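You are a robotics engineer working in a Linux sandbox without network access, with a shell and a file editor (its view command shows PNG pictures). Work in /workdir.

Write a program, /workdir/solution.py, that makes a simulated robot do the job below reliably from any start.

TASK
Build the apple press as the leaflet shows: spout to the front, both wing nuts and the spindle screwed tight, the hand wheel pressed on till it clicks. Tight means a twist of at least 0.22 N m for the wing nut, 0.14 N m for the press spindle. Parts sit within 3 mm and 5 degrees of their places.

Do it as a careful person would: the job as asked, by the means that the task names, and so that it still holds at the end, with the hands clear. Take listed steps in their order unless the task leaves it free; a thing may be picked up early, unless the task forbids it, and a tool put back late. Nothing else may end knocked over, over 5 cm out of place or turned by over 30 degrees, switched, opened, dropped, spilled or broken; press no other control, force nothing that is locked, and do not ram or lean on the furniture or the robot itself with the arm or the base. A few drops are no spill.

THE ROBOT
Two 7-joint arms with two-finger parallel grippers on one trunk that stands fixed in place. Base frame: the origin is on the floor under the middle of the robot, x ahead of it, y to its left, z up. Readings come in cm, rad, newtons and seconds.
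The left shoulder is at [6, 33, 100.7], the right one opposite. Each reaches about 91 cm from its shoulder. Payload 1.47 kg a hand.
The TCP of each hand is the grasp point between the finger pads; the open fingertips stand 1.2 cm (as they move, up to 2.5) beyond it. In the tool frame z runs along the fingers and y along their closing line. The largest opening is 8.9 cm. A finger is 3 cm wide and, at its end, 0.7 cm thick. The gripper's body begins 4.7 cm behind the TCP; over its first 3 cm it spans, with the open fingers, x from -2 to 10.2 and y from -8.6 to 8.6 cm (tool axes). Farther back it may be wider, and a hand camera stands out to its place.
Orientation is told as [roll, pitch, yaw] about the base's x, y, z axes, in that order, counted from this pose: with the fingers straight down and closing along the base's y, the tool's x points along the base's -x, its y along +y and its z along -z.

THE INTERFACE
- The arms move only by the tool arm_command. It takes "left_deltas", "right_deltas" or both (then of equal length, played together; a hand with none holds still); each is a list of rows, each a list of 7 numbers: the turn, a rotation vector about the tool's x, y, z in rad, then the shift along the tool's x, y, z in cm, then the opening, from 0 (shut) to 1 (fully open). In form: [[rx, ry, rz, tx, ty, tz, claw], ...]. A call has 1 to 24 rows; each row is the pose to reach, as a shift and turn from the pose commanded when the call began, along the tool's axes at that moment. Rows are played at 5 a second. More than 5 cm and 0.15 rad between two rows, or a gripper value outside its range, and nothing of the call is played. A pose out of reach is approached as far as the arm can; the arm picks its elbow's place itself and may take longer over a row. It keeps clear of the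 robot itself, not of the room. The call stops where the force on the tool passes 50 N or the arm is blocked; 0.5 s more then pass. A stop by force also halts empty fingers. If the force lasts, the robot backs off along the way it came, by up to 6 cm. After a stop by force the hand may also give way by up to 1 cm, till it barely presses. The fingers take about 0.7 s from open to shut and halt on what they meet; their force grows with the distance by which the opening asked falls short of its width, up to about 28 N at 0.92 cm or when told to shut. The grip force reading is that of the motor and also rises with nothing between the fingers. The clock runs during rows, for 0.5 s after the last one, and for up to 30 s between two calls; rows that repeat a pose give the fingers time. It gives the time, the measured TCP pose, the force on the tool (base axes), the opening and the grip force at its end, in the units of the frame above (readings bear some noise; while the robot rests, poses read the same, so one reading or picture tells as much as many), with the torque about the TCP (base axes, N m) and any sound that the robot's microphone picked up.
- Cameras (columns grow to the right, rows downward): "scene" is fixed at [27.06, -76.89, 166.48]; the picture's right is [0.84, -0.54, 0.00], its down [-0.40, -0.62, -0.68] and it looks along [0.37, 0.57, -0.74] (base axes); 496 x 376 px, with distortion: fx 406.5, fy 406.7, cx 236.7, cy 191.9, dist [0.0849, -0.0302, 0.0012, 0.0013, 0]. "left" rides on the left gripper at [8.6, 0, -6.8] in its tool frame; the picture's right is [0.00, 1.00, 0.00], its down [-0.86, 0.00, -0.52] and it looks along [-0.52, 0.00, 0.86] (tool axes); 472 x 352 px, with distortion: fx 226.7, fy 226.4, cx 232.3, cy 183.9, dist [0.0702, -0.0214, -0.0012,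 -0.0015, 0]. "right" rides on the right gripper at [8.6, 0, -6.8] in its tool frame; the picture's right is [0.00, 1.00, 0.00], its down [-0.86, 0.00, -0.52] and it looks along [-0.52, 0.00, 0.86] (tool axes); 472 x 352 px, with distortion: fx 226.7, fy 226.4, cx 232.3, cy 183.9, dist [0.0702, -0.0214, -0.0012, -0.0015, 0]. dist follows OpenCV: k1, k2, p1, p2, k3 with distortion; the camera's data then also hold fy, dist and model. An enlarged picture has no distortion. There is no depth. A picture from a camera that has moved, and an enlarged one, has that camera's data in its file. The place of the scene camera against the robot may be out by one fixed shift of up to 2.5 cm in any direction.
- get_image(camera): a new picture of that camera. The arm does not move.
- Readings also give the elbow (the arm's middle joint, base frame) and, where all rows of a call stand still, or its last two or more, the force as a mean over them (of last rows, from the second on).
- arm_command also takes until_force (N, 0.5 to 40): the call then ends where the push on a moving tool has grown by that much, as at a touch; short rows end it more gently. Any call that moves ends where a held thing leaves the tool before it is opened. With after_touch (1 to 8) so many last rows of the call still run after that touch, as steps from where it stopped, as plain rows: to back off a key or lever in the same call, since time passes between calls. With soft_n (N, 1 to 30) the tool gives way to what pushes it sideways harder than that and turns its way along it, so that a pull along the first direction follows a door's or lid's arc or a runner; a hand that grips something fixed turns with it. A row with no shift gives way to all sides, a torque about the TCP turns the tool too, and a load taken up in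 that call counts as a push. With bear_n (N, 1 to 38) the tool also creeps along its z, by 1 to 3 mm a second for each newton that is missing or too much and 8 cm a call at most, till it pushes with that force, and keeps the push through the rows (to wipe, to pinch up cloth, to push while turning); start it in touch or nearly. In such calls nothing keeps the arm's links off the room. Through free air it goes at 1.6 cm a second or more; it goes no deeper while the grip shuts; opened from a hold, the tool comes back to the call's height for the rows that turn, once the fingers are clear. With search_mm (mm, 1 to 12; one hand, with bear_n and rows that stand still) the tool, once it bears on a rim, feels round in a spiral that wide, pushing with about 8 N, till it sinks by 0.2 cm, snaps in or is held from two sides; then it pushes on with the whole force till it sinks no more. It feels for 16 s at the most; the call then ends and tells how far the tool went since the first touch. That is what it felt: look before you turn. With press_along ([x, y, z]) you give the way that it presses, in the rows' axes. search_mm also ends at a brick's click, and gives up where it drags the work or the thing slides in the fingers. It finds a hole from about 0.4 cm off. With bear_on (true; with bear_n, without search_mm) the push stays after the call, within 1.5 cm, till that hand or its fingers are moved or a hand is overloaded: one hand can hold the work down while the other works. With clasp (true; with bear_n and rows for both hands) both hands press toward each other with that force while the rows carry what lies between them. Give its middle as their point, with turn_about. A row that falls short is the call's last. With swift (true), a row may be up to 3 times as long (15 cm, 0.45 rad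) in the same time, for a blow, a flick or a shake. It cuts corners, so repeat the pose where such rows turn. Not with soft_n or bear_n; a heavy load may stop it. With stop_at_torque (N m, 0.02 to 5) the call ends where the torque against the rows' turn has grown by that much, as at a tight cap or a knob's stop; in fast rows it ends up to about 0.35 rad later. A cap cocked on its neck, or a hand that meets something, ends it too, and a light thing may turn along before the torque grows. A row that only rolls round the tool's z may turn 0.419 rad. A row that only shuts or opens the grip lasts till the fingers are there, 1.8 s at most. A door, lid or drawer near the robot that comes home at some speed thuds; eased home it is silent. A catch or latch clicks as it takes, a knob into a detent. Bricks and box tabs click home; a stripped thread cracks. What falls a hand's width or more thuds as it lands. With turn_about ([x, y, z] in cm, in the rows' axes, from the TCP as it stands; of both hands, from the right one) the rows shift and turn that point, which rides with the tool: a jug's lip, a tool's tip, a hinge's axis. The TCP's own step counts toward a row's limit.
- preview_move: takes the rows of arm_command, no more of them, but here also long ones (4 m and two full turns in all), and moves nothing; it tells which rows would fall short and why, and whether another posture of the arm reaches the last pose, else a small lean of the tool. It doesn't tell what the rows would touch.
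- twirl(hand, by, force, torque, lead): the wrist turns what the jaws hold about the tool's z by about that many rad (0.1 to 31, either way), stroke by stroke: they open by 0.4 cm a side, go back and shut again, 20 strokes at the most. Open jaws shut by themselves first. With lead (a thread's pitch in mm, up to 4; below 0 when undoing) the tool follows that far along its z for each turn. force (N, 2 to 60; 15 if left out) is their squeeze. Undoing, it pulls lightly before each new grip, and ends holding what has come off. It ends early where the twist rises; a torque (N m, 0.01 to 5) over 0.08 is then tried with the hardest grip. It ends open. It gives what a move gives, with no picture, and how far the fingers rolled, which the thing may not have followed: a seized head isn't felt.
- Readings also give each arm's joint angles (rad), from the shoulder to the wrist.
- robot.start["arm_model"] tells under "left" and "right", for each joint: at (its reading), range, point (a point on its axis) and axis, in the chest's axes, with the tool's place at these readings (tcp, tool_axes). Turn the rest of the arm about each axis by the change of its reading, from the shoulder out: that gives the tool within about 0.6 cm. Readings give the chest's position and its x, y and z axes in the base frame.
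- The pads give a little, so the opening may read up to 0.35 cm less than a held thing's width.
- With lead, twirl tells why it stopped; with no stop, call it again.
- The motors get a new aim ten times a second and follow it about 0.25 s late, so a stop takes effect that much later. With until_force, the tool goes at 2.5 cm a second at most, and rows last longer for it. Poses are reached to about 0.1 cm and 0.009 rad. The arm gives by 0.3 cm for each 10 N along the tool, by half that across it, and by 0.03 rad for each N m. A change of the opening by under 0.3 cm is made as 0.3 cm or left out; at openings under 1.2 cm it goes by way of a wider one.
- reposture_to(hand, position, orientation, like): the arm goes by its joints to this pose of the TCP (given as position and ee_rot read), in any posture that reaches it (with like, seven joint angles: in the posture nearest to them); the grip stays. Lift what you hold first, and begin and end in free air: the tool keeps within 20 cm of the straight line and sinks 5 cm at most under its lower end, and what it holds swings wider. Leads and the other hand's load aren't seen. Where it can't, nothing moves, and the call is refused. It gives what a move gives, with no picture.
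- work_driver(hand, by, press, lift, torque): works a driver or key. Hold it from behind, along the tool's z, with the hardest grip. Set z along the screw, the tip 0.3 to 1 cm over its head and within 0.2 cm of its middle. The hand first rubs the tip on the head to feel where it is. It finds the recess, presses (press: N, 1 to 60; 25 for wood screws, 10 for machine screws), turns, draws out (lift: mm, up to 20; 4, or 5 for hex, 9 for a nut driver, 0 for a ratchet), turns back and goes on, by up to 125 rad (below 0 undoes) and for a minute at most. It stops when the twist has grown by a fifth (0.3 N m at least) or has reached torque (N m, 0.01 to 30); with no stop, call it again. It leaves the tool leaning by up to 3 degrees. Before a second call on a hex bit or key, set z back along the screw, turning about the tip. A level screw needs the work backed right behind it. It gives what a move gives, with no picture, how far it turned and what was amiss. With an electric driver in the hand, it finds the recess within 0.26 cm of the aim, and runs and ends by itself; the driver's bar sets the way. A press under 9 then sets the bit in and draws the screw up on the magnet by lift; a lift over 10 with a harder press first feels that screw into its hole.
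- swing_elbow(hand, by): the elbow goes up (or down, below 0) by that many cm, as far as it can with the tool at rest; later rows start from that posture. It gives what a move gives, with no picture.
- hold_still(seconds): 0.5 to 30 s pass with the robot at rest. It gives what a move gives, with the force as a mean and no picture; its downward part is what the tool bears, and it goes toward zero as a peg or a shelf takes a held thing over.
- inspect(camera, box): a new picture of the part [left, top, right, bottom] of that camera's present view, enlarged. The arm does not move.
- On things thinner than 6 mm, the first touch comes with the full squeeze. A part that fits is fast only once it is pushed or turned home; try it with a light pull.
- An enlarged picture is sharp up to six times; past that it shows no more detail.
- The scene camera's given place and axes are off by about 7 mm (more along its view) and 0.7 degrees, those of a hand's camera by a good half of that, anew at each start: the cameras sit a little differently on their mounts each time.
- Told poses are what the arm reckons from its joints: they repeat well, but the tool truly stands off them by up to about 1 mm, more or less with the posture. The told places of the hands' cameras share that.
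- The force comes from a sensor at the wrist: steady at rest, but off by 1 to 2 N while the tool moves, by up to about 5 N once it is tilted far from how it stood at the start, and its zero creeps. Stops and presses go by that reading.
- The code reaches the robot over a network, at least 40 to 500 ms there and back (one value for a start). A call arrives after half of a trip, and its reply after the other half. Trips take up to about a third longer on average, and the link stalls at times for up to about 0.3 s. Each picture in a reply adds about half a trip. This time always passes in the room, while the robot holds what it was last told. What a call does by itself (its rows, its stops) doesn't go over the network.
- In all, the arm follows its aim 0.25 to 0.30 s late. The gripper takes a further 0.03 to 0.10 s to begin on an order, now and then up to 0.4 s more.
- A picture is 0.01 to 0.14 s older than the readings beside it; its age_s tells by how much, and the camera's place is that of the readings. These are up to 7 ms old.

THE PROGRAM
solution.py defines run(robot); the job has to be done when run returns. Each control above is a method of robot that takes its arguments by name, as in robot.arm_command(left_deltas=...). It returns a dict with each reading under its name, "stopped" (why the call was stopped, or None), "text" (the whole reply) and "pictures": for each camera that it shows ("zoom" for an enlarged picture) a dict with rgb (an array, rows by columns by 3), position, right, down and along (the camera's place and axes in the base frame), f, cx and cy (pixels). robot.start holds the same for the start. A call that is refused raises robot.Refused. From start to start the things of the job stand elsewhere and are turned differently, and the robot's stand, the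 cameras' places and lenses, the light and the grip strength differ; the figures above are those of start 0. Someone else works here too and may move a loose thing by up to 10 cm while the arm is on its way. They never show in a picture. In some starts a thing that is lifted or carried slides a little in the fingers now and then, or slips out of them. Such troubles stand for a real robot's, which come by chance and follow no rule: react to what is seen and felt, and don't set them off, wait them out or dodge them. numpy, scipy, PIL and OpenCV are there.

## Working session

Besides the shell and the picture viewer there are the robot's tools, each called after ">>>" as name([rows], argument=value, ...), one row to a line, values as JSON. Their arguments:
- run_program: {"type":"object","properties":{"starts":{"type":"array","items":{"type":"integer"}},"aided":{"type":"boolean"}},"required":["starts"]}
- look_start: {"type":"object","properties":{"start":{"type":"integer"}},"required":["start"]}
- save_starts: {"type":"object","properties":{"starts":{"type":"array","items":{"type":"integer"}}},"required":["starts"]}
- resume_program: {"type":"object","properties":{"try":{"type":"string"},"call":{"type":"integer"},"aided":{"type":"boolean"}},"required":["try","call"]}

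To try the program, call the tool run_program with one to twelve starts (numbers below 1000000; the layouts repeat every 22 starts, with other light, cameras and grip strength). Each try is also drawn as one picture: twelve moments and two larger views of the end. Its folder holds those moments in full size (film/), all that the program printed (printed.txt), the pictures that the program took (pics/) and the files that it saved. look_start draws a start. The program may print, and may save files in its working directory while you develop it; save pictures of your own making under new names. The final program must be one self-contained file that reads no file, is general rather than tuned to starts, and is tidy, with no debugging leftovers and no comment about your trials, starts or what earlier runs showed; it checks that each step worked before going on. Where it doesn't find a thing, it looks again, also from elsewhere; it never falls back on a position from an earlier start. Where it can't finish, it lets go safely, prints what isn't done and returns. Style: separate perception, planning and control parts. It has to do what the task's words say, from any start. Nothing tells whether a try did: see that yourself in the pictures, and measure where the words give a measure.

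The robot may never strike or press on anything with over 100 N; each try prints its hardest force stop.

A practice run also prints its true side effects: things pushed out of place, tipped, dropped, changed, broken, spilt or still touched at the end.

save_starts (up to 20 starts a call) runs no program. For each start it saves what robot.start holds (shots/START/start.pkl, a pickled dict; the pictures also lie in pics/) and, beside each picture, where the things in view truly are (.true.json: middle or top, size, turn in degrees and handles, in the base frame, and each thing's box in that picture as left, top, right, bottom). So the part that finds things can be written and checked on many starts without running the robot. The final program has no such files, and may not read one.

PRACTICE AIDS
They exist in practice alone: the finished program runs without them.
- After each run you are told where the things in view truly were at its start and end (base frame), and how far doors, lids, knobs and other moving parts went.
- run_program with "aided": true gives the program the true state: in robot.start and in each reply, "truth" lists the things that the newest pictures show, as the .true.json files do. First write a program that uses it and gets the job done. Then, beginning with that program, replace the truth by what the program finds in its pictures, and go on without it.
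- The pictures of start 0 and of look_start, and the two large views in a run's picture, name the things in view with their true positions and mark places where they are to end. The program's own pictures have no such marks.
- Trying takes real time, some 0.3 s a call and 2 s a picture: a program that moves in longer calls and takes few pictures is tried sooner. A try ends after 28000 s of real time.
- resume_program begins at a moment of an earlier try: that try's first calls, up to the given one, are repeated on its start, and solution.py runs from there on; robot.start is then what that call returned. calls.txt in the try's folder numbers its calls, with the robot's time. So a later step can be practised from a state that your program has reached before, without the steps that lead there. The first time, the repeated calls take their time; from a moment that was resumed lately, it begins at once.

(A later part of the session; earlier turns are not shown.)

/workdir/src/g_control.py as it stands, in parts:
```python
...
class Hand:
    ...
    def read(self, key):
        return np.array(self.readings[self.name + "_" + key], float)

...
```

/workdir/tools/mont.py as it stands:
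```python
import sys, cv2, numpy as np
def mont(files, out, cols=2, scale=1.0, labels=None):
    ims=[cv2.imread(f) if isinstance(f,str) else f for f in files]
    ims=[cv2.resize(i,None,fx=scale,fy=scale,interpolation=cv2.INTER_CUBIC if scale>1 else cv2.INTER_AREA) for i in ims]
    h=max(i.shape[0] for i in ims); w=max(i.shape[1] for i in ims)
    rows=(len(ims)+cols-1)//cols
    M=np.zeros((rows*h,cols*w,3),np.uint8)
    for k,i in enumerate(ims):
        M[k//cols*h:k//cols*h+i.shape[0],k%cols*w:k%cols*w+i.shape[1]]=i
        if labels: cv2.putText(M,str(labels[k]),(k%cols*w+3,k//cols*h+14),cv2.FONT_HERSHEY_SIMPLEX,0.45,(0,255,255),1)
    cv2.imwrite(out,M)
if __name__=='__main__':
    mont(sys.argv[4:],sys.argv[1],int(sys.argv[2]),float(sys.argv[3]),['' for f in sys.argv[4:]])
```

```bash
cd /workdir; awk '{n=$1; gsub(/[][]/,"",n); if (n+0>=755 && n+0<=860) print}' runs/051_start49/log.txt | tr -s ' ' | cut -c1-170 | head -50; awk '{n=$1; gsub(/[][]/,"",n); if ((n+0>=760 && n+0<=769) || (n+0>=810 && n+0<=819)) print}' runs/051_start49/full.txt | tr -s ' ' | cut -c1-250; cat src/g_control.py | sed -n 1,150p
```

```text
[755] refit base sup 0.76 n410 [-0.257 0.042 0. ] [0. 0. 0.31] 
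[755] compare pan [ 0.02 -0.05] y0.5 true ; disc [0.03 0.02] y1.2 true ; hoop [-0.06 -0.03] y1.7 true ; plate [-0.04 0.11] y-0.0 true 
[758] travel right [ 40. -49.5 112. ] calls 3 miss [ 0.06 -0.063 -0.05 ] [ 0. 0.08 -0.02] dq 0.10
[761] travel left [55.1 -8.6 90. ] calls 3 miss [ 0.062 -0.063 0.053] [0. 0.11 0.19] dq 0.11
[762] refit hoop sup 0.75 n131 [-0.038 -0.131 0. ] [-0. -0. 0.53] 
[768] nudge hoop left w1.6
[771] travel left [ 40. 49.5 112. ] calls 3 miss [-0.06 -0.053 -0.04 ] [-0.16 -0.1 0.02] dq 0.42
[775] travel right [ 59.9 -9.7 111.7] calls 4 miss [0.024 0.029 0.023] [ 0.17 -0.12 0.09] dq 0.57
[776] refit base sup 0.74 n430 [-0.296 0.009 0. ] [0. 0. 0.26] 
[776] compare pan [ 0.01 -0.04] y0.5 true ; disc [0.03 0.03] y1.3 true ; hoop [0.05 0.16] y-1.5 true ; plate [-0.02 0.08] y-0.0 true 
[777] travel right [71.5 -9.7 90.1] calls 1 miss [-0.045 0.004 0.005] [-0.12 -0.1 0.2 ] dq 0.35
[778] refit hoop sup 0.87 n96 [-0.357 0.069 0. ] [0. 0. 2.67] 
[784] nudge hoop right w1.6
[786] travel right [ 59.9 -9.7 103.7] calls 2 miss [ 0.014 -0.021 0.003] [-0.02 -0.15 -0.03] dq 0.47
[787] refit base sup 0.70 n421 [-0.304 0.037 0. ] [0. 0. 0.33] 
[787] compare pan [ 0.01 -0.04] y0.5 true ; disc [0.03 0.03] y1.3 true ; hoop [-0.06 -0.12] y2.4 true ; plate [-0.03 0.08] y-0.0 true 
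[789] travel right [ 40. -49.5 112. ] calls 2 miss [ 0.04 -0.023 0.01 ] [ 0.1 0.13 -0.27] dq 0.30
[792] travel left [55. -8.8 90. ] calls 3 miss [ 0.023 -0.026 0.013] [-0.11 -0. 0.23] dq 0.17
[793] refit hoop sup 0.76 n134 [-0.009 -0.13 0. ] [-0. 0. 0.49] 
[799] nudge hoop left w1.6
[803] travel left [ 40. 49.5 112. ] calls 4 miss [-0.07 -0.083 -0.1 ] [-0.16 -0.04 0.13] dq 0.38
[805] travel right [ 59.9 -9.7 111.7] calls 2 miss [0.014 0.009 0.023] [0.08 0.1 0.18] dq 0.44
[806] refit base sup 0.74 n432 [-0.289 0.012 0. ] [0. 0. 0.33] 
[806] compare pan [ 0.01 -0.04] y0.5 true ; disc [0.02 0.03] y1.3 true ; hoop [0.03 0.15] y0.7 true ; plate [-0.02 0.08] y0.0 true 
[808] travel right [ 40. -49.5 112. ] calls 2 miss [ 0.03 0.007 -0.06 ] [ 0. -0.21 0.02] dq 0.31
[811] travel left [55.3 -8.6 90. ] calls 3 miss [0.06 0.015 0.063] [-0.18 -0.17 -0.08] dq 0.19
[812] refit hoop sup 0.78 n133 [-0.129 -0.049 0. ] [-0. -0. 0.19] 
[818] nudge hoop left w1.6
[821] travel left [ 40. 49.5 112. ] calls 3 miss [-0.04 -0.033 -0.12 ] [-0.16 -0.21 0.02] dq 0.37
[823] travel right [ 59.9 -9.7 111.7] calls 2 miss [-0.006 -0.001 -0.007] [ 0.17 0.17 -0.11] dq 0.44
[824] refit base sup 0.71 n431 [-0.297 0.034 0. ] [0. 0. 0.33] 
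[824] compare pan [ 0.02 -0.04] y0.5 true ; disc [0.03 0.03] y1.2 true ; hoop [0.06 0.15] y-0.2 true ; plate [-0.01 0.08] y-0.0 true 
[826] travel right [ 40. -49.5 112. ] calls 2 miss [0.02 0.027 0.01 ] [-0. 0.19 0.09] dq 0.31
[829] travel left [55.3 -8.5 90. ] calls 3 miss [-0.01 -0.058 0.013] [-0. -0.01 0.17] dq 0.23
[830] refit hoop sup 0.77 n139 [-0.263 -0.034 0. ] [ 0. -0. 0.9] 
[836] nudge hoop left w1.6
[840] travel left [ 40. 49.5 112. ] calls 4 miss [-0.07 -0.013 -0.1 ] [-0.26 0.02 0.2 ] dq 0.36
[842] travel right [ 59.9 -9.7 111.7] calls 2 miss [-0.016 -0.041 -0.017] [-0.19 -0.07 0.06] dq 0.44
[843] refit base sup 0.72 n427 [-0.349 -0.012 0. ] [0. 0. 0.2] 
[843] compare pan [ 0.01 -0.03] y0.5 true ; disc [0.02 0.04] y1.3 true ; hoop [0.06 0.18] y1.6 true ; plate [-0.02 0.08] y-0.0 true 
[845] travel right [ 40. -49.5 112. ] calls 2 miss [ 0.04 -0.023 -0.03 ] [0.1 0.19 0.07] dq 0.30
[848] travel left [55.3 -8.8 90. ] calls 3 miss [ 0.1 -0.045 0.053] [-0.17 -0.11 0.01] dq 0.24
[849] refit hoop sup 0.78 n143 [-0.459 0.015 0. ] [ 0. 0. -0.52] 
[855] nudge hoop left w1.6
[855] SNAPSHOT hand_wheel
[858] travel left [ 40. 49.5 112. ] calls 3 miss [-0.06 -0.063 -0.04 ] [0.05 0.08 0.12] dq 0.34
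[760] t2476.1 l arm_ n18 [-0.061 0.109 1.29 29.147 -1.237 11.848 0.45 ] -> [54.0, -7.78, 91.52] [0.0, -0.129, -0.03] w3.91 F[1.0, -0.3, -0.1] T[0.06, 0.14, -0.03] g0.1
[761] t2478.1 l arm_ n5 [-0. 0. 0. -0.914 -0.878 1.547 0.45 ] -> [55.14, -8.71, 90.09] [0.0, -0.129, -0.03] w3.89 F[0.9, -0.3, -0.2] T[0.04, 0.13, -0.02] g0.1
[763] t2480.1 l arm_ n3 [-0.001 -0. -0.009 0.033 -0.205 -0.004 0.45 ] -> [55.05, -8.96, 90.13] [0.0, -0.129, -0.019] w3.91 F[1.1, -0.2, -0.2] T[0.03, 0.15, -0.02] g0.0
[764] t2484.3 l arm_ n17 [ 0. -0. 0. 0. 0.022 5.01 0.45 ] -> [55.73, -9.01, 85.17] [0.0, -0.129, -0.019] w3.89 F[0.9, -0.2, -0.2] T[0.04, 0.13, -0.03] g0.0
[765] t2486.1 l arm_ n3 [0. 0. 0. 0. 0. 0. 0.] -> [55.81, -8.93, 85.19] [0.0, -0.129, -0.019] w1.61 F[0.9, -0.3, 0.1] T[0.05, 0.13, -0.03] g28.0
[766] t2487.9 l arm_ n5 [ 0.003 0.002 0.024 -0.161 0.164 -0.09 0. ] -> [55.88, -8.72, 85.25] [0.0, -0.127, -0.045] w1.61 F[0.9, -0.4, -1.2] T[0.07, 0.22, -0.03] g27.8
[767] t2489.7 l arm_ n3 [0. 0. 0. 0. 0. 0. 0.45] -> [55.94, -8.79, 85.23] [0.0, -0.127, -0.045] w4.03 F[0.9, -0.3, -0.1] T[0.05, 0.13, -0.03] g0.1
[768] t2492.6 l arm_ n10 [-0. 0. -0. 0.009 -0.01 -5. 0.45 ] -> [55.22, -8.76, 90.26] [0.0, -0.127, -0.045] w4.03 F[0.8, -0.4, -0.4] T[0.07, 0.1, -0.02] g0.0
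[769] t2494.5 l arm_ n3 [-0. 0. -0. 0.931 0.861 -1.547 0.45 ] -> [54.14, -7.82, 91.59] [0.0, -0.127, -0.045] w4.03 F[0.9, -0.3, -0.2] T[0.05, 0.13, -0.02] g0.0
[810] t2620.0 l arm_ n18 [-0.066 0.088 1.297 29.015 -1.714 11.993 0.45 ] -> [54.29, -7.73, 91.54] [-0.003, -0.134, -0.051] w4.03 F[1.0, -0.1, -0.5] T[0.02, 0.14, -0.02] g0.1
[811] t2622.0 l arm_ n4 [-0. 0. 0. -0.889 -0.857 1.549 0.45 ] -> [55.32, -8.6, 90.1] [-0.003, -0.134, -0.051] w4.03 F[0.9, 0.1, -0.4] T[-0.01, 0.12, -0.04] g0.0
[813] t2624.0 l arm_ n3 [-0. -0. -0.003 0.125 -0.082 -0.016 0.45 ] -> [55.17, -8.75, 90.1] [-0.003, -0.134, -0.051] w4.03 F[0.9, 0.0, -0.5] T[0.0, 0.13, -0.04] g0.0
[814] t2628.2 l arm_ n17 [-0. -0. 0. 0. -0.002 5. 0.45 ] -> [55.85, -8.74, 85.14] [-0.003, -0.134, -0.051] w4.03 F[0.9, 0.0, -0.4] T[-0.01, 0.12, -0.03] g0.1
[815] t2630.0 l arm_ n3 [0. 0. 0. 0. 0. 0. 0.] -> [55.85, -8.75, 85.16] [-0.003, -0.135, -0.042] w1.61 F[0.9, -0.3, 0.0] T[0.01, 0.14, -0.03] g28.1
[816] t2631.6 l arm_ n4 [ 0.004 -0.004 0.008 0.072 0.143 -0.09 0. ] -> [55.75, -8.66, 85.19] [-0.004, -0.131, -0.051] w1.61 F[0.9, -0.1, -0.5] T[0.02, 0.21, -0.03] g27.7
[817] t2633.4 l arm_ n3 [0. 0. 0. 0. 0. 0. 0.45] -> [55.75, -8.65, 85.2] [-0.004, -0.131, -0.051] w4.03 F[0.9, -0.1, -0.5] T[0.01, 0.13, -0.03] g0.1
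[818] t2636.2 l arm_ n10 [-0. 0. 0. -0.021 -0.018 -5. 0.45 ] -> [55.12, -8.59, 90.25] [-0.004, -0.131, -0.051] w4.03 F[1.0, -0.2, -0.5] T[0.02, 0.15, -0.03] g0.2
[819] t2638.1 l arm_ n3 [-0. 0. 0. 0.927 0.849 -1.556 0.45 ] -> [54.02, -7.66, 91.59] [-0.004, -0.131, -0.051] w4.03 F[0.9, -0.2, -0.5] T[0.03, 0.13, -0.03] g0.0


# ======================================================================================
# Control: moving the hands
# ======================================================================================

FAST, STEADY, SLOW, CREEP = 3.0, 1.0, 0.35, 0.1
ROW_TURN, ROWS_PER_CALL = 0.11, 22
HARDEST_GRIP, SNUG, KNOCK = 28.0, 0.08, 12.0
DOWN = turn(y=PI)


def line(start, goal, step):
    """Poses on the straight way between two poses, at most `step` apart."""
    distance, angle = gap(start, goal)
    count = int(max(distance / step, angle / ROW_TURN)) + 1
    return [blend(start, goal, (k + 1) / count) for k in range(count)]


def outward(x, y, z, tilt):
    """A tool pose with the camera on the far side and the fingers tilted away from the robot."""
    return shift(x, y, z) @ turn(z=PI) @ turn(y=tilt) @ DOWN


class Hand:
    """One arm with its gripper and camera.

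    `aim` is the pose last commanded, `load` the thing that the hand holds, `grasp` that thing's pose in it,
    `span` the opening with which it was taken, and `tare` the twist read just before the jaws shut.
    """

    def __init__(self, robot, readings, sounds, name, arm):
        self.robot, self.readings, self.sounds, self.name, self.arm = robot, readings, sounds, name, arm
        self.lens = {key: value for key, value in robot.start["pictures"][name].items() if key != "rgb"}
        self.mount, self.balance = CAMERA_MOUNT, 1.0
        self.aim, self.claw = self.pose, 1.0
        self.load, self.grasp, self.span, self.tare = None, EYE, 0.0, 0.0
        self.rest = outward(40, 1.5 * arm.shoulder[1], 112, 25 * DEG)

    def read(self, key):
        return np.array(self.readings[self.name + "_" + key], float)

    @property
    def pose(self):
        return frame(self.read("position"), Rotation.from_euler("xyz", self.read("ee_rot")).as_matrix().T) @ DOWN

    @property
    def joints(self):
        return self.read("joint angles")

    @property
    def width(self):
        return float(self.read("grip_width"))

    @property
    def balls(self):
        return hand_with(self.width, (self.load.kind.shape, self.grasp) if self.load else None)

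    def call(self, control, **arguments):
        """Calls a control of the robot and keeps its readings. Gives why it was stopped, or None."""
        try:
            reply = getattr(self.robot, control)(**arguments)
        except self.robot.Refused as refusal:
            raise Trouble("%s was refused: %s" % (control, refusal))
        self.readings.update(reply)
        self.sounds.append(str(reply.get("heard", "")))
        if self.load:
            self.load.pose = self.pose @ self.grasp
            if "left the tool" in (reply["stopped"] or "") or self.width < 0.8 * self.span - 0.1:
                self.aim = self.pose
                raise Lost(self.load, "slipped")
        return reply["stopped"]

    def rows(self, steps, **guards):
        """Plays rows of (turn, shift), and rests at the last."""
        rows = [[*map(float, step), self.claw] for step in steps]
        return self.call("arm_command", **{self.name + "_deltas": rows + 2 * rows[-1:]}, **guards)

    def follow(self, poses, **guards):
        """Leads the tool through poses, one a row. Gives why it was stopped, or None."""
        for first in range(0, len(poses), ROWS_PER_CALL):
            path = np.array([self.aim, *poses[first:first + ROWS_PER_CALL]])
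            stopped = self.rows([(*rotvec(step), *step[:3, 3]) for step in inv(self.aim) @ path[1:]], **guards)
            if stopped:
                way = [pose for a, b in zip(path, path[1:]) for pose in [a, *line(a, b, 0.05)]]
                self.aim = min(way, key=lambda pose: np.linalg.norm((pose - self.pose)[:3, 3])) if guards else self.pose
                return stopped
            self.aim = path[-1]
        return None

    def pass_through(self, poses, **guards):
        """Follows poses in free air, checks that the last is reached, and corrects the reckoned aim by it."""
        stopped = self.follow(poses, **guards)
        miss = inv(self.aim) @ self.pose
        shifts, angles = (error - np.clip(error, -grain, grain) for error, grain in ((miss[:3, 3], 0.08), (rotvec(miss), 0.006)))
        self.aim = self.aim @ shift(*shifts) @ turn(*angles)
        if stopped or gap(self.pose, poses[-1])[0] > 1.0:
            raise Trouble("the %s hand did not arrive: %s" % (self.name, stopped or "out of reach"))

    def go(self, goal, step=STEADY, **guards):
        distance, angle = gap(self.aim, goal)
        if distance > 0.03 or angle > 0.003:
            self.pass_through(line(self.aim, goal, step), **guards)

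    def feel(self, goal, step, force):
        """Moves toward a pose till something is touched, and tells whether it was."""
        return self.follow(line(self.aim, goal, step), until_force=force) is not None

    def seek(self, force, width):
        """Bears down, and feels round in a spiral (mm wide) till the load sinks in."""
        self.rows([np.zeros(6)], bear_n=force, search_mm=width, press_along=(-self.aim[2, :3]).tolist())
        self.aim = self.pose

    def twirl(self, angle, lead):
        """Turns a screw stroke by stroke, and tells whether it came to a stop. The jaws end open."""
        stopped = self.call("twirl", hand=self.name, by=angle, lead=lead, torque=SNUG, force=HARDEST_GRIP)
        self.aim, self.claw = self.pose, self.width / FULL_OPENING
        return stopped is not None

    def twist(self, torque):
        """Rolls the shut hand slowly clockwise, and tells whether what it holds took the torque."""
        backward = max(0.0, self.tare - self.read("ft_torque")[2])
        rows = [(0, 0, LAST_TURN * (k + 1) / ROWS_PER_CALL, 0, 0, 0) for k in range(ROWS_PER_CALL)]
        stopped = self.rows(rows, stop_at_torque=float(torque + backward))
        self.aim = self.pose
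        return "torque grew" in (stopped or "")

    def relax(self):
        """Stops pushing: the aim goes to where the tool is."""
        if gap(self.aim, self.pose)[0] > 0.15:
            self.follow(line(self.aim, self.pose, SLOW))

    def swing(self, first, last):
        """Leads the tool along the way that it takes when all joints turn at once between two postures."""
        tools = self.arm.chain(np.linspace(first, last, 21))[0]
        steps = np.array([gap(a, b) for a, b in zip(tools, tools[1:])])
        count = 2 + int(1.25 * 20 * (steps / (FAST, ROW_TURN)).max())
        shares = np.linspace(0, 1, count + 1)[1:, None]
        self.pass_through(self.arm.chain(first + (last - first) * (shares - 0.04 * np.sin(2 * PI * shares)))[0])

    def take_posture(self, pose, joints):
        angles = Rotation.from_matrix((pose @ DOWN)[:3, :3]).as_euler("xyz")
        self.call("reposture_to", hand=self.name, position=pose[:3, 3].tolist(), orientation=angles.tolist(), like=joints.tolist())
        self.call("hold_still", seconds=0.6)
        self.aim = pose if gap(pose, self.pose)[0] < 0.2 else self.pose

    def open_to(self, opening):
        claw = float(np.clip(opening / FULL_OPENING, 0, 1))
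        if abs(claw - self.claw) > 0.01:
            self.claw = claw
```

```bash
cd /workdir; for d in runs/0[2-5]*; do [ -f $d/log.txt ] && grep -q "nudge" $d/log.txt && { echo "== $d"; grep "compare\|nudge" $d/log.txt | tr -s ' ' | sed 's/\[ /[/g; s/ \]/]/g; s/ true \[[^]]*\]//g; s/ true//g' | awk '/nudge/{print prev; print; getline; print; prev=$0; next}{prev=$0}' | uniq | grep -B1 -A1 "nudge \(hoop\|plate\)" | cut -c1-150; } ; done 2>/dev/null | grep -v "^--" | awk '/^==/{h=$0; next}{if(h){print h; h=""}; print}' | tail -90
```

```text
== runs/031_start4
[425] compare pan [0.1 0.02] y1.1; disc [0.15 0.03] y0.4; hoop [0.14 0.2] y0.8
[433] nudge hoop right w1.6
[435] compare pan [0.09 0.03] y1.1; disc [0.13 0.03] y1.4; hoop [0.05 0.08] y-0.3
== runs/031_start7
[400] compare pan [0.02 0.28] y0.0; disc [0.11 0.41] y-0.6; hoop [0.16 0.4] y-1.2
[408] nudge hoop right w1.6
[410] compare pan [0.01 0.29] y0.1; disc [0.08 0.29] y-0.1; hoop [0.05 0.39] y0.3
[418] nudge hoop right w1.6
[420] compare pan [0.02 0.29] y0.1; disc [0.09 0.3] y-0.3; hoop [-0.01 0.12] y-0.4
== runs/032_start7
[444] compare pan [0.1 0.02] y-1.0; disc [0.11 0.01] y-0.5; hoop [0.11 0.06] y-2.2
[452] nudge hoop right w1.6
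[454] compare pan [0.1 0.02] y-1.0; disc [0.08 0.01] y-0.6; hoop [0.01 -0.02] y1.4
== runs/033_start7
[417] compare pan [-0.01 -0.] y0.0; disc [-0.03 0.07] y-1.1; hoop [-0.08 0.13] y-0.7
[425] nudge hoop right w1.6
[427] compare pan [-0.02 0.] y0.0; disc [-0.03 0.07] y-1.2; hoop [-0.05 -0.] y0.1
== runs/034_start10
[403] compare pan [0.03 0.04] y0.6; disc [0.01 0.09] y0.3; hoop [0.05 0.24] y-0.3
[411] nudge hoop right w1.6
[413] compare pan [0.02 0.03] y0.6; disc [0.02 0.07] y0.6; hoop [-0.01 0.07] y-0.4
== runs/034_start11
[423] compare pan [-0.01 0.06] y0.1; disc [-0.03 0.13] y0.6; hoop [-0.04 0.28] y0.5
[431] nudge hoop right w1.6
[433] compare pan [-0.01 0.05] y0.1; disc [-0.03 0.11] y-0.3; hoop [0.01 0.14] y-0.4
== runs/036_start9
[823] compare pan [-0.03 0.07] y-0.0 ; disc [0.04 0.06] y1.7 ; hoop [0.02 0.2] y1.2 ; plate [-0.16 0.03] y-0.0 
[835] nudge hoop left w1.6
[841] compare pan [-0.01 0.07] y-0.1 ; disc [0.07 0.06] y1.6 ; hoop [0.01 -0.12] y0.3 ; plate [-0.16 0.03] y0.0 
== runs/037_start22
[444] compare pan [0.04 -0.07] y-0.3; disc [0.06 -0.11] y-0.4; hoop [0.07 -0.23] y0.8
[452] nudge hoop right w1.6
[454] compare pan [0.04 -0.07] y-0.3; disc [0.07 -0.12] y-1.0; hoop [-0.05 -0.01] y0.4
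== runs/037_start23
[395] compare pan [0.03 -0.08] y0.4; disc [0.1 -0.14] y-1.4; hoop [0.14 -0.15] y-2.2
[403] nudge hoop right w1.6
[405] compare pan [0.04 -0.08] y0.3; disc [0.1 -0.15] y-1.3; hoop [0.02 -0.04] y-0.2
== runs/037_start24
[403] compare pan [0.01 0.07] y0.4; disc [0.01 0.15] y1.1; hoop [0.07 0.25] y0.4
[411] nudge hoop right w1.6
[413] compare pan [0.01 0.07] y0.5; disc [0.03 0.13] y1.0; hoop [-0.02 0.04] y0.0
== runs/040_start25
[429] compare pan [0.07 0.02] y-0.1; disc [-0.01 0.08] y-1.2; hoop [0. 0.19] y-0.5
[437] nudge hoop right w1.6
[439] compare pan [0.07 0.02] y-0.1; disc [-0.01 0.08] y-0.6; hoop [0. 0.08] y-0.3
== runs/040_start27
[424] compare pan [-0. 0.12] y0.0; disc [0.04 0.08] y-0.0; hoop [0.09 0.28] y1.0
[432] nudge hoop right w1.6
[434] compare pan [-0. 0.12] y0.0; disc [0.03 0.07] y0.2; hoop [-0.02 0.07] y-0.3
== runs/040_start29
[411] compare pan [-0.03 -0.] y-0.1; disc [0.03 -0.03] y0.2; hoop [0.03 0.15] y0.3
[419] nudge hoop right w1.6
[421] compare pan [-0.03 0.01] y-0.1; disc [0.03 -0.02] y0.2; hoop [0.03 0.06] y0.1
== runs/041_start33
[435] compare pan [-0.08 -0.01] y0.2; disc [-0.14 0.05] y1.0; hoop [-0.22 0.08] y0.8
[443] nudge hoop right w1.6
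[445] compare pan [-0.09 -0.01] y-0.2; disc [-0.17 0.05] y0.3; hoop [-0.06 0.02] y0.1
== runs/051_start44
[495] compare pan [-0.06 -0.16] y0.5 ; disc [-0.06 -0.12] y1.0 ; hoop [-0.02 -0.16] y0.8 
[503] nudge hoop right w1.6
[505] compare pan [-0.06 -0.17] y0.4 ; disc [-0.06 -0.12] y0.8 ; hoop [-0.07 -0.04] y0.2 
== runs/051_start46
[422] compare pan [0.08 0.03] y0.4 ; disc [0.13 0.08] y0.8 ; hoop [0.15 0.18] y0.3 
[430] nudge hoop right w1.6
[432] compare pan [0.08 0.03] y0.3 ; disc [0.13 0.09] y0.7 ; hoop [-0.05 0.] y-0.2 
[770] compare pan [-0.01 -0.02] y0.0 ; disc [0.01 0.02] y0.0 ; hoop [-0.06 -0.28] y-0.5 ; plate [0.03 -0.16] y0.0 
[782] nudge hoop left w1.6
[789] compare pan [0.02 -0.26] y-0.4 ; disc [0.04 -0.22] y-0.4 ; hoop [-0.04 -0.25] y-0.2 ; plate [0. -0.2] y-0.0 
== runs/051_start48
[472] compare pan [0.04 -0.03] y0.7 ; disc [0.1 0.] y0.7 ; hoop [0.08 -0.02] y0.0 ; plate [0.09 0.12] y-0.0 
[480] nudge plate right w3.2
[482] compare pan [0.03 -0.02] y1.0 ; disc [0.15 -0.03] y1.1 ; hoop [0.08 -0.03] y0.0 ; plate [0.09 0.06] y-0.0 
== runs/051_start49
[755] compare pan [0.02 -0.05] y0.5 ; disc [0.03 0.02] y1.2 ; hoop [-0.06 -0.03] y1.7 ; plate [-0.04 0.11] y-0.0 
[768] nudge hoop left w1.6
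[776] compare pan [0.01 -0.04] y0.5 ; disc [0.03 0.03] y1.3 ; hoop [0.05 0.16] y-1.5 ; plate [-0.02 0.08] y-0.0 
[784] nudge hoop right w1.6
[787] compare pan [0.01 -0.04] y0.5 ; disc [0.03 0.03] y1.3 ; hoop [-0.06 -0.12] y2.4 ; plate [-0.03 0.08] y-0.0 
[799] nudge hoop left w1.6
[806] compare pan [0.01 -0.04] y0.5 ; disc [0.02 0.03] y1.3 ; hoop [0.03 0.15] y0.7 ; plate [-0.02 0.08] y0.0 
[818] nudge hoop left w1.6
[824] compare pan [0.02 -0.04] y0.5 ; disc [0.03 0.03] y1.2 ; hoop [0.06 0.15] y-0.2 ; plate [-0.01 0.08] y-0.0 
[836] nudge hoop left w1.6
[843] compare pan [0.01 -0.03] y0.5 ; disc [0.02 0.04] y1.3 ; hoop [0.06 0.18] y1.6 ; plate [-0.02 0.08] y-0.0 
[855] nudge hoop left w1.6
```

```bash
cd /workdir; awk '{n=$1; gsub(/[][]/,"",n); if (n+0>=762) print}' runs/051_start46/log.txt | grep -v travel | tr -s ' ' | cut -c1-170 | head -50; grep "compare" runs/051_start46/log.txt | tr -s ' '| cut -c1-170; ls runs/051_start46/*compare* runs/051_start49/*compare*; ls runs/051_start49/film
```

```text
[767] nudge pan left w1.2
[770] refit base sup 0.58 n407 [-0.152 0.079 0. ] [0. 0. 0.03] 
[770] compare pan [-0.01 -0.02] y0.0 true ; disc [0.01 0.02] y0.0 true ; hoop [-0.06 -0.28] y-0.5 true ; plate [ 0.03 -0.16] y0.0 true 
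[776] refit hoop sup 0.77 n145 [-0.131 0.133 0. ] [-0. 0. -0.05] 
[782] nudge hoop left w1.6
[789] refit base sup 0.68 n425 [0.091 0.03 0. ] [ 0. 0. -0.05] 
[789] compare pan [ 0.02 -0.26] y-0.4 true ; disc [ 0.04 -0.22] y-0.4 true ; hoop [-0.04 -0.25] y-0.2 true ; plate [ 0. -0.2] y-0.0 true 
[796] refit pan sup 0.70 n212 [-0.125 0.106 0. ] [ 0. -0. 0.08] 
[802] nudge pan left w1.2
[809] refit base sup 0.54 n425 [0.095 0.037 0. ] [ 0. 0. -0.06] 
[809] compare pan [-0.01 -0.04] y0.0 true ; disc [0.01 0. ] y0.0 true ; hoop [-0.03 0.12] y-0.0 true ; plate [-0.04 0.03] y0.0 true 
[809] SNAPSHOT hand_wheel
[170] compare pan [0.11 0.03] y-0.3 true 
[207] compare pan [0.1 0.05] y-0.3 true ; disc [0.08 0.15] y-0.6 true 
[219] compare pan [0.08 0.02] y-0.3 true ; disc [ 0.04 -0.04] y0.1 true 
[378] compare pan [0.04 0.04] y0.5 true ; disc [0.01 0.03] y0.8 true 
[422] compare pan [0.08 0.03] y0.4 true ; disc [0.13 0.08] y0.8 true ; hoop [0.15 0.18] y0.3 true 
[432] compare pan [0.08 0.03] y0.3 true ; disc [0.13 0.09] y0.7 true ; hoop [-0.05 0. ] y-0.2 true 
[455] compare pan [0.11 0.01] y0.2 true ; disc [0.13 0.12] y0.5 true ; hoop [-0.03 -0.01] y-0.2 true ; plate [0.09 0.07] y-0.0 true 
[467] compare pan [0.11 0.01] y0.3 true ; disc [0.14 0.11] y0.6 true ; hoop [-0.03 -0.01] y-0.1 true ; plate [0.09 0.07] y-0.0 true 
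[473] compare pan [0.14 0.02] y0.2 true ; disc [0.17 0.12] y0.5 true ; hoop [-0.02 0. ] y-0.1 true ; plate [0.1 0.08] y0.0 true 
[485] compare pan [ 0.01 -0.01] y-0.5 true ; disc [0.03 0.03] y-0.5 true ; hoop [-0.1 -0.05] y-0.6 true ; plate [0.02 0.02] y0.0 true 
[752] compare pan [-0.12 0.25] y0.1 true ; disc [-0.1 0.29] y0.2 true ; hoop [-0.07 -0.08] y-0.6 true ; plate [0.04 0.03] y0.0 true 
[770] compare pan [-0.01 -0.02] y0.0 true ; disc [0.01 0.02] y0.0 true ; hoop [-0.06 -0.28] y-0.5 true ; plate [ 0.03 -0.16] y0.0 true 
[789] compare pan [ 0.02 -0.26] y-0.4 true ; disc [ 0.04 -0.22] y-0.4 true ; hoop [-0.04 -0.25] y-0.2 true ; plate [ 0. -0.2] y-0.0 true 
[809] compare pan [-0.01 -0.04] y0.0 true ; disc [0.01 0. ] y0.0 true ; hoop [-0.03 0.12] y-0.0 true ; plate [-0.04 0.03] y0.0 true 
runs/051_start46/o0170_compare.jpg
runs/051_start46/o0207_compare.jpg
runs/051_start46/o0219_compare.jpg
runs/051_start46/o0378_compare.jpg
runs/051_start46/o0422_compare.jpg
runs/051_start46/o0432_compare.jpg
runs/051_start46/o0455_compare.jpg
runs/051_start46/o0467_compare.jpg
runs/051_start46/o0473_compare.jpg
runs/051_start46/o0485_compare.jpg
runs/051_start46/o0752_compare.jpg
runs/051_start46/o0770_compare.jpg
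runs/051_start46/o0789_compare.jpg
runs/051_start46/o0809_compare.jpg
runs/051_start49/o0193_compare.jpg
runs/051_start49/o0205_compare.jpg
runs/051_start49/o0217_compare.jpg
runs/051_start49/o0238_compare.jpg
runs/051_start49/o0255_compare.jpg
runs/051_start49/o0422_compare.jpg
runs/051_start49/o0446_compare.jpg
runs/051_start49/o0473_compare.jpg
runs/051_start49/o0755_compare.jpg
runs/051_start49/o0776_compare.jpg
runs/051_start49/o0787_compare.jpg
runs/051_start49/o0806_compare.jpg
runs/051_start49/o0824_compare.jpg
runs/051_start49/o0843_compare.jpg
00_0s.png
01_51s.png
02_130s.png
03_245s.png
04_383s.png
05_589s.png
06_902s.png
07_1123s.png
08_1382s.png
09_1774s.png
10_2368s.png
11_2762s.png
```

```bash
cd /workdir; cat > tmp/h49.py <<'E'
exec(open('/workdir/tools/env.py').read())
ims=[]
for n in (755,776,787,843):
    im=cv2.imread('/workdir/runs/051_start49/o%04d_compare.jpg'%n); ims.append(cv2.resize(im,(708,527),interpolation=cv2.INTER_CUBIC))
cv2.imwrite('/workdir/tmp/h49.jpg',np.vstack([np.hstack(ims[:2]),np.hstack(ims[2:])]))
E
python3 tmp/h49.py; sed -n 150,200p dev/hooks.py; cat src/c_fitting.py
```

```text
    return np.round((inv(B[0][0]) @ T[0][0])[:2, 3], 2) if B and T else ''
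def note_compare(s, r, base, things):
    overlay(Dev.view, bodies(s.scene.things), 'compare')
    return '; '.join('%s true %s' % (rel(base, t), true_rel(t)) for t in things)
wrapped(Lookout, 'compare', note_compare)
wrapped(Handler, 'nudge', lambda s, r, thing, hold, change: '%s %s w%.1f' % (thing.kind.name, hold.hand, hold.grip.site.width))
_best = Tumble.best
def best(self):
    value, pose = _best(self)
    say('tumble', self.kind.name, '%.2f' % value, ps(pose), apply(pose, self.kind.shape.middle), pose[2, :3], [(t['centre'], t['yaw'], t.get('tilt')) for t in Dev.truth or [] if self.kind.name in t['name'] and t.get('tilt')])
    for k, v in enumerate(self.views): overlay(v, [(self.kind.shape, pose)] + self.others, 'askew%d' % k)
    return value, pose
Tumble.best = best


# ======================================================================================
# Perception: fitting shapes to pictures
# ======================================================================================

TABLE_GREY = 150.0


def ramp(value, zero, one):
    return np.clip((value - zero) / (one - zero), 0, 1)


class View:
    """An undistorted picture, the true pose of its camera and the things that ride in front of it."""

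    def __init__(self, picture, pose, riders=(), balance=1.0, distance=48.0):
        self.rgb = np.asarray(picture["rgb"], np.float32) * np.float32(balance)
        self.f, self.centre = picture["f"], np.array([picture["cx"], picture["cy"]])
        self.size = np.array(self.rgb.shape[1::-1])
        self.riders, self.scale = list(riders), distance / self.f
        self.place(pose)
        self._smooth, self._flow, self._tints = {}, {}, {}

    def place(self, pose):
        self.pose, self.back, self.eye = pose, inv(pose), pose[:3, 3]

    def project(self, points):
        p = apply(self.back, points)
        return self.centre + self.f * p[..., :2] / np.maximum(p[..., 2:], 1e-3)

    def covers(self, points, border=4):
        pixels = self.project(points)
        return (pixels > border).all(-1) & (pixels < self.size - 1 - border).all(-1)

    def pixel_size(self, point):
        return max(apply(self.back, point)[2], 1.0) / self.f

    def smooth(self, blur):
        blur = max(0.8, round(2 * blur) / 2)
        if blur not in self._smooth:
            self._smooth[blur] = cv2.GaussianBlur(self.rgb, (0, 0), blur)
        return self._smooth[blur]

    def blurred(self, image, length, least=0.7):
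        return cv2.GaussianBlur(image, (0, 0), max(least, length / self.scale))

    def grown(self, image, length):
        """The picture with its bright parts grown, or shrunk, by a length in cm."""
        width = 1 + 2 * int(min(abs(length) / self.scale + 0.5, 20))
        return (cv2.dilate if length > 0 else cv2.erode)(image, np.ones((width, width), np.uint8))

    def flow(self, blur):
        """Per pixel, the doubled direction of the colour gradient: length 1 at an edge, 0 on a plain face."""
        blur = max(1.0, round(2 * blur) / 2)
        if blur not in self._flow:
            image = self.smooth(max(0.8, 0.5 * blur))
            dx, dy = (cv2.Sobel(image, cv2.CV_32F, *order, scale=0.125) for order in ((1, 0), (0, 1)))
            xx, yy, xy = (dx * dx).sum(2), (dy * dy).sum(2), (dx * dy).sum(2)
            faint = (4.0 / max(1.0, 0.5 * blur)) ** 2
            flow = np.dstack([xx - yy, 2 * xy]) / (xx + yy + faint)[..., None]
            self._flow[blur] = cv2.GaussianBlur(flow, (0, 0), 0.5 * blur)
        return self._flow[blur]

    def tint(self, colour):
        """Per pixel, from 0 to 1, how much it looks like a material."""
        if not self._tints:
            logs = np.log(self.smooth(1.0) / TABLE_GREY + 0.03)
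            red, yellow, light = logs[..., 0] - logs[..., 1], logs[..., 1] - logs[..., 2], logs.mean(2)
            grey = ramp(np.hypot(red, yellow), 0.2, 0.1)
            plain = np.log(self.rgb.mean(2) + 12)
            busy = self.blurred(np.abs(self.blurred(plain, 0.05) - self.blurred(plain, 0.14, 1.4)), 0.12)
            self._tints = {
                "table": grey * ramp(light, -0.9, -0.6),
                "blue": ramp(yellow, -0.06, -0.16),
                "steel": grey * ramp(busy - np.percentile(busy, 35), 0.005, 0.022),
                "green": ramp(red, -0.08, -0.2),
                "red": ramp(red, 0.25, 0.45) * ramp(red - 2 * yellow, 0, 0.25),
                "brown": ramp(red, 0.12, 0.25) * ramp(light, -0.1, -0.35) * ramp(yellow - red, 0.2, 0.0),
                "wood": (ramp(yellow, 0.08, 0.17) * ramp(yellow, 0.75, 0.55) * ramp(red, -0.05, 0.03) * ramp(light, -0.8, -0.5)
                         * (1 - ramp(red, 0.15, 0.28) * ramp(yellow - red, 0.1, 0.0))),
                "brass": ramp(yellow, 0.2, 0.4) * ramp(yellow - red, 0.1, 0.25)}
        return self._tints[colour]

    def in_sight(self, shape, pose, local, others):
        """Which of a shape's own points lie in the picture and are hidden by nothing."""
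        points = apply(pose, local)
        seen = self.covers(points)
        seen[seen] = ~shape.hides(local[seen], apply(inv(pose), self.eye))
        middle = apply(pose, shape.middle) - self.eye
        for other, at in itertools.chain(self.riders, others):
            to_other = apply(at, other.middle) - self.eye
            along = np.clip(to_other @ middle / (middle @ middle), 0, 1)
            if seen.any() and np.linalg.norm(to_other - along * middle) < other.extent + along * shape.extent:
                back = inv(at)
                seen[seen] = ~other.hides(apply(back, points[seen]), apply(back, self.eye))
        return seen

    def contour(self, shape, pose, others=(), limit=2000):
        """The visible outline and creases of a shape: points and tangents in the base frame."""
        rows = shape.edges
        sight = apply(inv(pose), self.eye) - rows[:, :3]
        a, b = (sight * rows[:, 6:9]).sum(1) > 0, (sight * rows[:, 9:12]).sum(1) > 0
        rows = thinned(rows[(a ^ b) | (a & (rows[:, 12] > 0))], limit)
        rows = moved_rows(pose, rows[self.in_sight(shape, pose, rows[:, :3], others), :6])
        return rows[:, :3], rows[:, 3:]

    def faces(self, kind, pose, others=(), limit=200):
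        """Points on the visible faces of a part that have its main colour."""
        shape = kind.shape
        facing = (unit(apply(inv(pose), self.eye) - shape.points) * shape.skin[:, 3:]).sum(1) > 0.25
        local = thinned(shape.points[facing & (shape.colours == kind.colour)], limit)
        return apply(pose, local[self.in_sight(shape, pose, local, others)])

    def silhouettes(self, bodies, colour=None):
        """1 where the picture shows one of the bodies, or a piece of them that has a given colour, else 0."""
        mask = np.zeros(self.size[::-1], np.uint8)
        for shape, pose in bodies:
            for solid in shape.solids:
                corners = apply(pose, solid.corners)
                if colour in (None, solid.colour) and apply(self.back, corners)[:, 2].min() > 2:
                    pixels = np.clip(self.project(corners), -4000, 4000).round().astype(np.int32)
                    cv2.fillConvexPoly(mask, cv2.convexHull(pixels), 1)
        return mask

    def surround(self, shape, pose, distance, limit=48):
        """Points that lie a distance outside a shape's outline in the picture."""
        lines, _ = cv2.findContours(self.grown(self.silhouettes([(shape, pose)]), distance), cv2.RETR_EXTERNAL,
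                                    cv2.CHAIN_APPROX_NONE)
        pixels = thinned(np.vstack([np.zeros((0, 2))] + [line[:, 0] for line in lines]), limit)
        depth = apply(self.back @ pose, shape.middle)[2]
        return apply(self.pose, depth * np.column_stack([(pixels - self.centre) / self.f, np.ones(len(pixels))]))

    def across(self, points, tangents):
        """Pixels of contour points and the unit normals of the contour there."""
        pixels = self.project(points)
        along = unit(self.project(points + 0.01 * tangents) - pixels)
        return pixels, along[:, ::-1] * (-1, 1)

    def nearest_edges(self, pixels, normals, reach):
        """Offset along each normal to the best edge within `reach` pixels, and that edge's strength (0 to 1)."""
        step = max(0.6, reach / 8)
        offsets = step * np.arange(-10, 11)
        image, along = self.smooth(0.6 * step), normals[:, ::-1] * (1, -1)
        line = pixels[:, None] + offsets[:, None] * normals[:, None]
        strips = [sample(image, line + side * max(1.5, step) * along[:, None]) for side in (-1, 0, 1)]
        profile = sum(strips) / 3
        slope = np.linalg.norm(profile[:, 2:] - profile[:, :-2], axis=2)
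        askew = np.linalg.norm(strips[2] - strips[0], axis=2)[:, 2:-2] * step / max(1.5, step)
        left, mid, right = slope[:, :-2], slope[:, 1:-1], slope[:, 2:]
        strength = mid / (mid + 8.0 + 2 * askew) * ((mid >= left) & (mid > right))
        best = np.argmax(strength * np.sqrt(np.sqrt(mid)) * np.exp(-(offsets[2:-2] / reach) ** 2), axis=1)
        pick = np.arange(len(pixels)), best
        fine = 0.5 * (left[pick] - right[pick]) / np.minimum(left[pick] - 2 * mid[pick] + right[pick], -1e-6)
        return offsets[2:-2][best] + step * np.clip(fine, -0.5, 0.5), strength[pick]

    def measure(self, shape, pose, reach, others, centre):
        """Per contour point: its miss (cm), its weight, and the miss's change with a small shift and turn."""
        points, tangents = self.contour(shape, pose, others)
        if len(points) < 3:
            return np.zeros(0), np.zeros(0), np.zeros((0, 6))
        pixels, normals = self.across(points, tangents)
        pixel = self.pixel_size(points.mean(0))
        offset, strength = self.nearest_edges(pixels, normals, max(2.0, reach / pixel))
        p = apply(self.back, points)
        plane = np.column_stack([normals, -(normals * p[:, :2]).sum(1) / p[:, 2]]) @ self.pose[:3, :3].T
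        return offset * p[:, 2] / self.f, strength, np.hstack([plane, np.cross(points - centre, plane)])


def sample(image, pixels):
    """The picture's values at pixels that are given in an array of any shape."""
    flat = np.asarray(pixels, np.float32).reshape(-1, 2)
    sheet = np.pad(flat, ((0, 256 - len(flat) % 256), (0, 0))).reshape(-1, 256, 2)
    values = cv2.remap(image, sheet, None, cv2.INTER_LINEAR, borderMode=cv2.BORDER_REPLICATE)
    return values.reshape((-1,) + image.shape[2:])[:len(flat)].reshape(pixels.shape[:-1] + image.shape[2:])


@dataclass
class Fit:
    pose: np.ndarray
    support: float
    count: int


def freedom(shifts, turns, axes=EYE):
    """How far a pose may be off: spreads of shift (cm) and turn (rad) along the axes of a frame."""
    spreads = np.zeros((6, 6))
    spreads[:3, :3], spreads[3:, 3:] = axes[:3, :3] * shifts, axes[:3, :3] * turns
    return spreads


ON_LEVEL = freedom((1, 1, 0), (0, 0, 0.3))
NEAR_LEVEL = freedom((1, 1, 0.05), (0, 0, 0.01))
AS_LEFT = freedom((1, 1, 0), (0, 0, 0.03))
NEAR_UPRIGHT = freedom((1, 1, 1), (0.02, 0.02, 0.3))
ANY_WAY = freedom((1, 1, 1), (0.3, 0.3, 0.3))
ON_AXIS = freedom((0.04, 0.04, 0.5), (0, 0, 0.3))


def reaches(first, last=0.06):
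    return np.geomspace(max(first, last), last, 4 + int(2.5 * np.log2(max(first, last) / last)))


def weigh(miss, strength, reach, pixel):
    scale = max(0.5 * reach, 0.7 * pixel)
    return strength ** 2 / (1 + (miss / scale) ** 2) ** 2 / (4 * scale) ** 2


def fit(views, shape, pose, spreads=ON_LEVEL, reach=0.4, others=(), centre=None):
    """Moves a pose, as far as `spreads` allows, till the shape's contour lies on the pictures' edges."""
    anchor = shape.middle if centre is None else centre
    total = np.zeros(6)
    for window in reaches(reach):
        middle = apply(pose, anchor)
        normal, pull = np.eye(6), -total
        for view in views:
            miss, strength, change = view.measure(shape, pose, window, others, middle)
            weight, change = weigh(miss, strength, window, view.pixel_size(middle)), change @ spreads
            normal += change.T @ (change * weight[:, None])
            pull += change.T @ (weight * miss)
        step = np.linalg.solve(normal, pull)
        total += step
        move = spreads @ step
        pose = shift(*move[:3]) @ about(middle, turn(*move[3:])) @ pose
    return Fit(pose, *support(views, shape, pose, others))


def support(views, shape, pose, others=(), fixed=(0, 0, 0)):
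    """The share of the visible contour that lies on an edge, and the number of its points.

    Points that tell only of the direction `fixed` do not count.
    """
    hits, count, middle = 0.0, 0.0, apply(pose, shape.middle)
    for view in views:
        miss, strength, change = view.measure(shape, pose, 0.08, others, middle)
        tolerance, weights = max(0.06, view.pixel_size(middle)), 1 - (unit(change[:, :3]) @ fixed) ** 2
        hits += (weights * np.clip(2.5 * strength - 0.5, 0, 1) * np.exp(-(miss / tolerance) ** 4)).sum()
        count += weights.sum()
    return hits / max(count, 8), count


def sweep(view, shape, pose, offsets, step, others=(), limit=150):
    """Per shift of a pose and per contour point, from -1 to 1, how well it follows an edge of the picture."""
    points, tangents = view.contour(shape, pose, others, limit)
    if len(points) < 8:
        return np.zeros((len(offsets), 1))
    _, normals = view.across(points, tangents)
    doubled = np.column_stack([normals[:, 0] ** 2 - normals[:, 1] ** 2, 2 * normals[:, 0] * normals[:, 1]])
    flow = view.flow(min(8.0, 0.8 * step / view.pixel_size(points.mean(0))))
    pixels = view.project(points + offsets[:, None])
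    return (sample(flow, pixels) * doubled).sum(2) * ((pixels > 0) & (pixels < view.size)).all(2)


def lattice(step, *halves):
    axes = [step * np.arange(-int(half / step), int(half / step) + 1) for half in halves]
    return np.stack(np.meshgrid(*axes, indexing="ij"), -1).reshape(-1, len(halves))


def finger_views(shots):
    """Pictures of a hand's own fingers, given as (picture, opening), as (view, tool pose, shape)."""
    return [(View(picture, CAMERA_MOUNT), EYE, finger_outline(round(opening, 2))) for picture, opening in shots]


def rough_mount(fingers):
    offsets = lattice(0.1, 1.3, 1.3, 1.3)
    scores = sum(sweep(view, shape, EYE, offsets, 0.1, limit=90).mean(1) for view, _, shape in fingers)
    return shift(*-offsets[np.argmax(scores)]) @ CAMERA_MOUNT


def adjust_mount(mount, fingers, sights=(), pose=EYE):
    """Refines the camera's pose on the hand, and with it the pose of a thing that was seen from several sides.

    `fingers` and `sights` are (view, tool pose, shape); the fingers' shape stands still in the tool frame.
    """
    spreads = np.zeros((12, 12))
    spreads[:6, :6], spreads[6:, 6:] = freedom((2, 2, 2), (0.05, 0.05, 0.05)), freedom((3, 3, 3), (0.003, 0.003, 1))
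    total = np.zeros(12)
    for window in np.geomspace(0.15, 0.03, 14):
        normal, pull = np.eye(12), -total
        for k, (view, tool, shape) in enumerate(list(fingers) + list(sights)):
            own = k < len(fingers)
            at, reach = (EYE, window) if own else (pose, 3 * window)
            view.place(tool @ mount)
            miss, strength, change = view.measure(shape, at, reach, (), at[:3, 3])
            about_tool = change[:, 3:] + np.cross(at[:3, 3] - tool[:3, 3], change[:, :3])
            change = np.hstack([-change[:, :3] @ tool[:3, :3], -about_tool @ tool[:3, :3], change * (not own)]) @ spreads
            weight = weigh(miss, strength, reach, view.pixel_size(at[:3, 3]))
            normal += change.T @ (change * weight[:, None])
            pull += change.T @ (weight * miss)
        step = np.linalg.solve(normal, pull)
        total += step
        move = spreads @ step
        mount = shift(*move[:3]) @ turn(*move[3:6]) @ mount
        pose = shift(*move[6:9]) @ about(pose[:3, 3], turn(*move[9:])) @ pose
    return mount, pose
```

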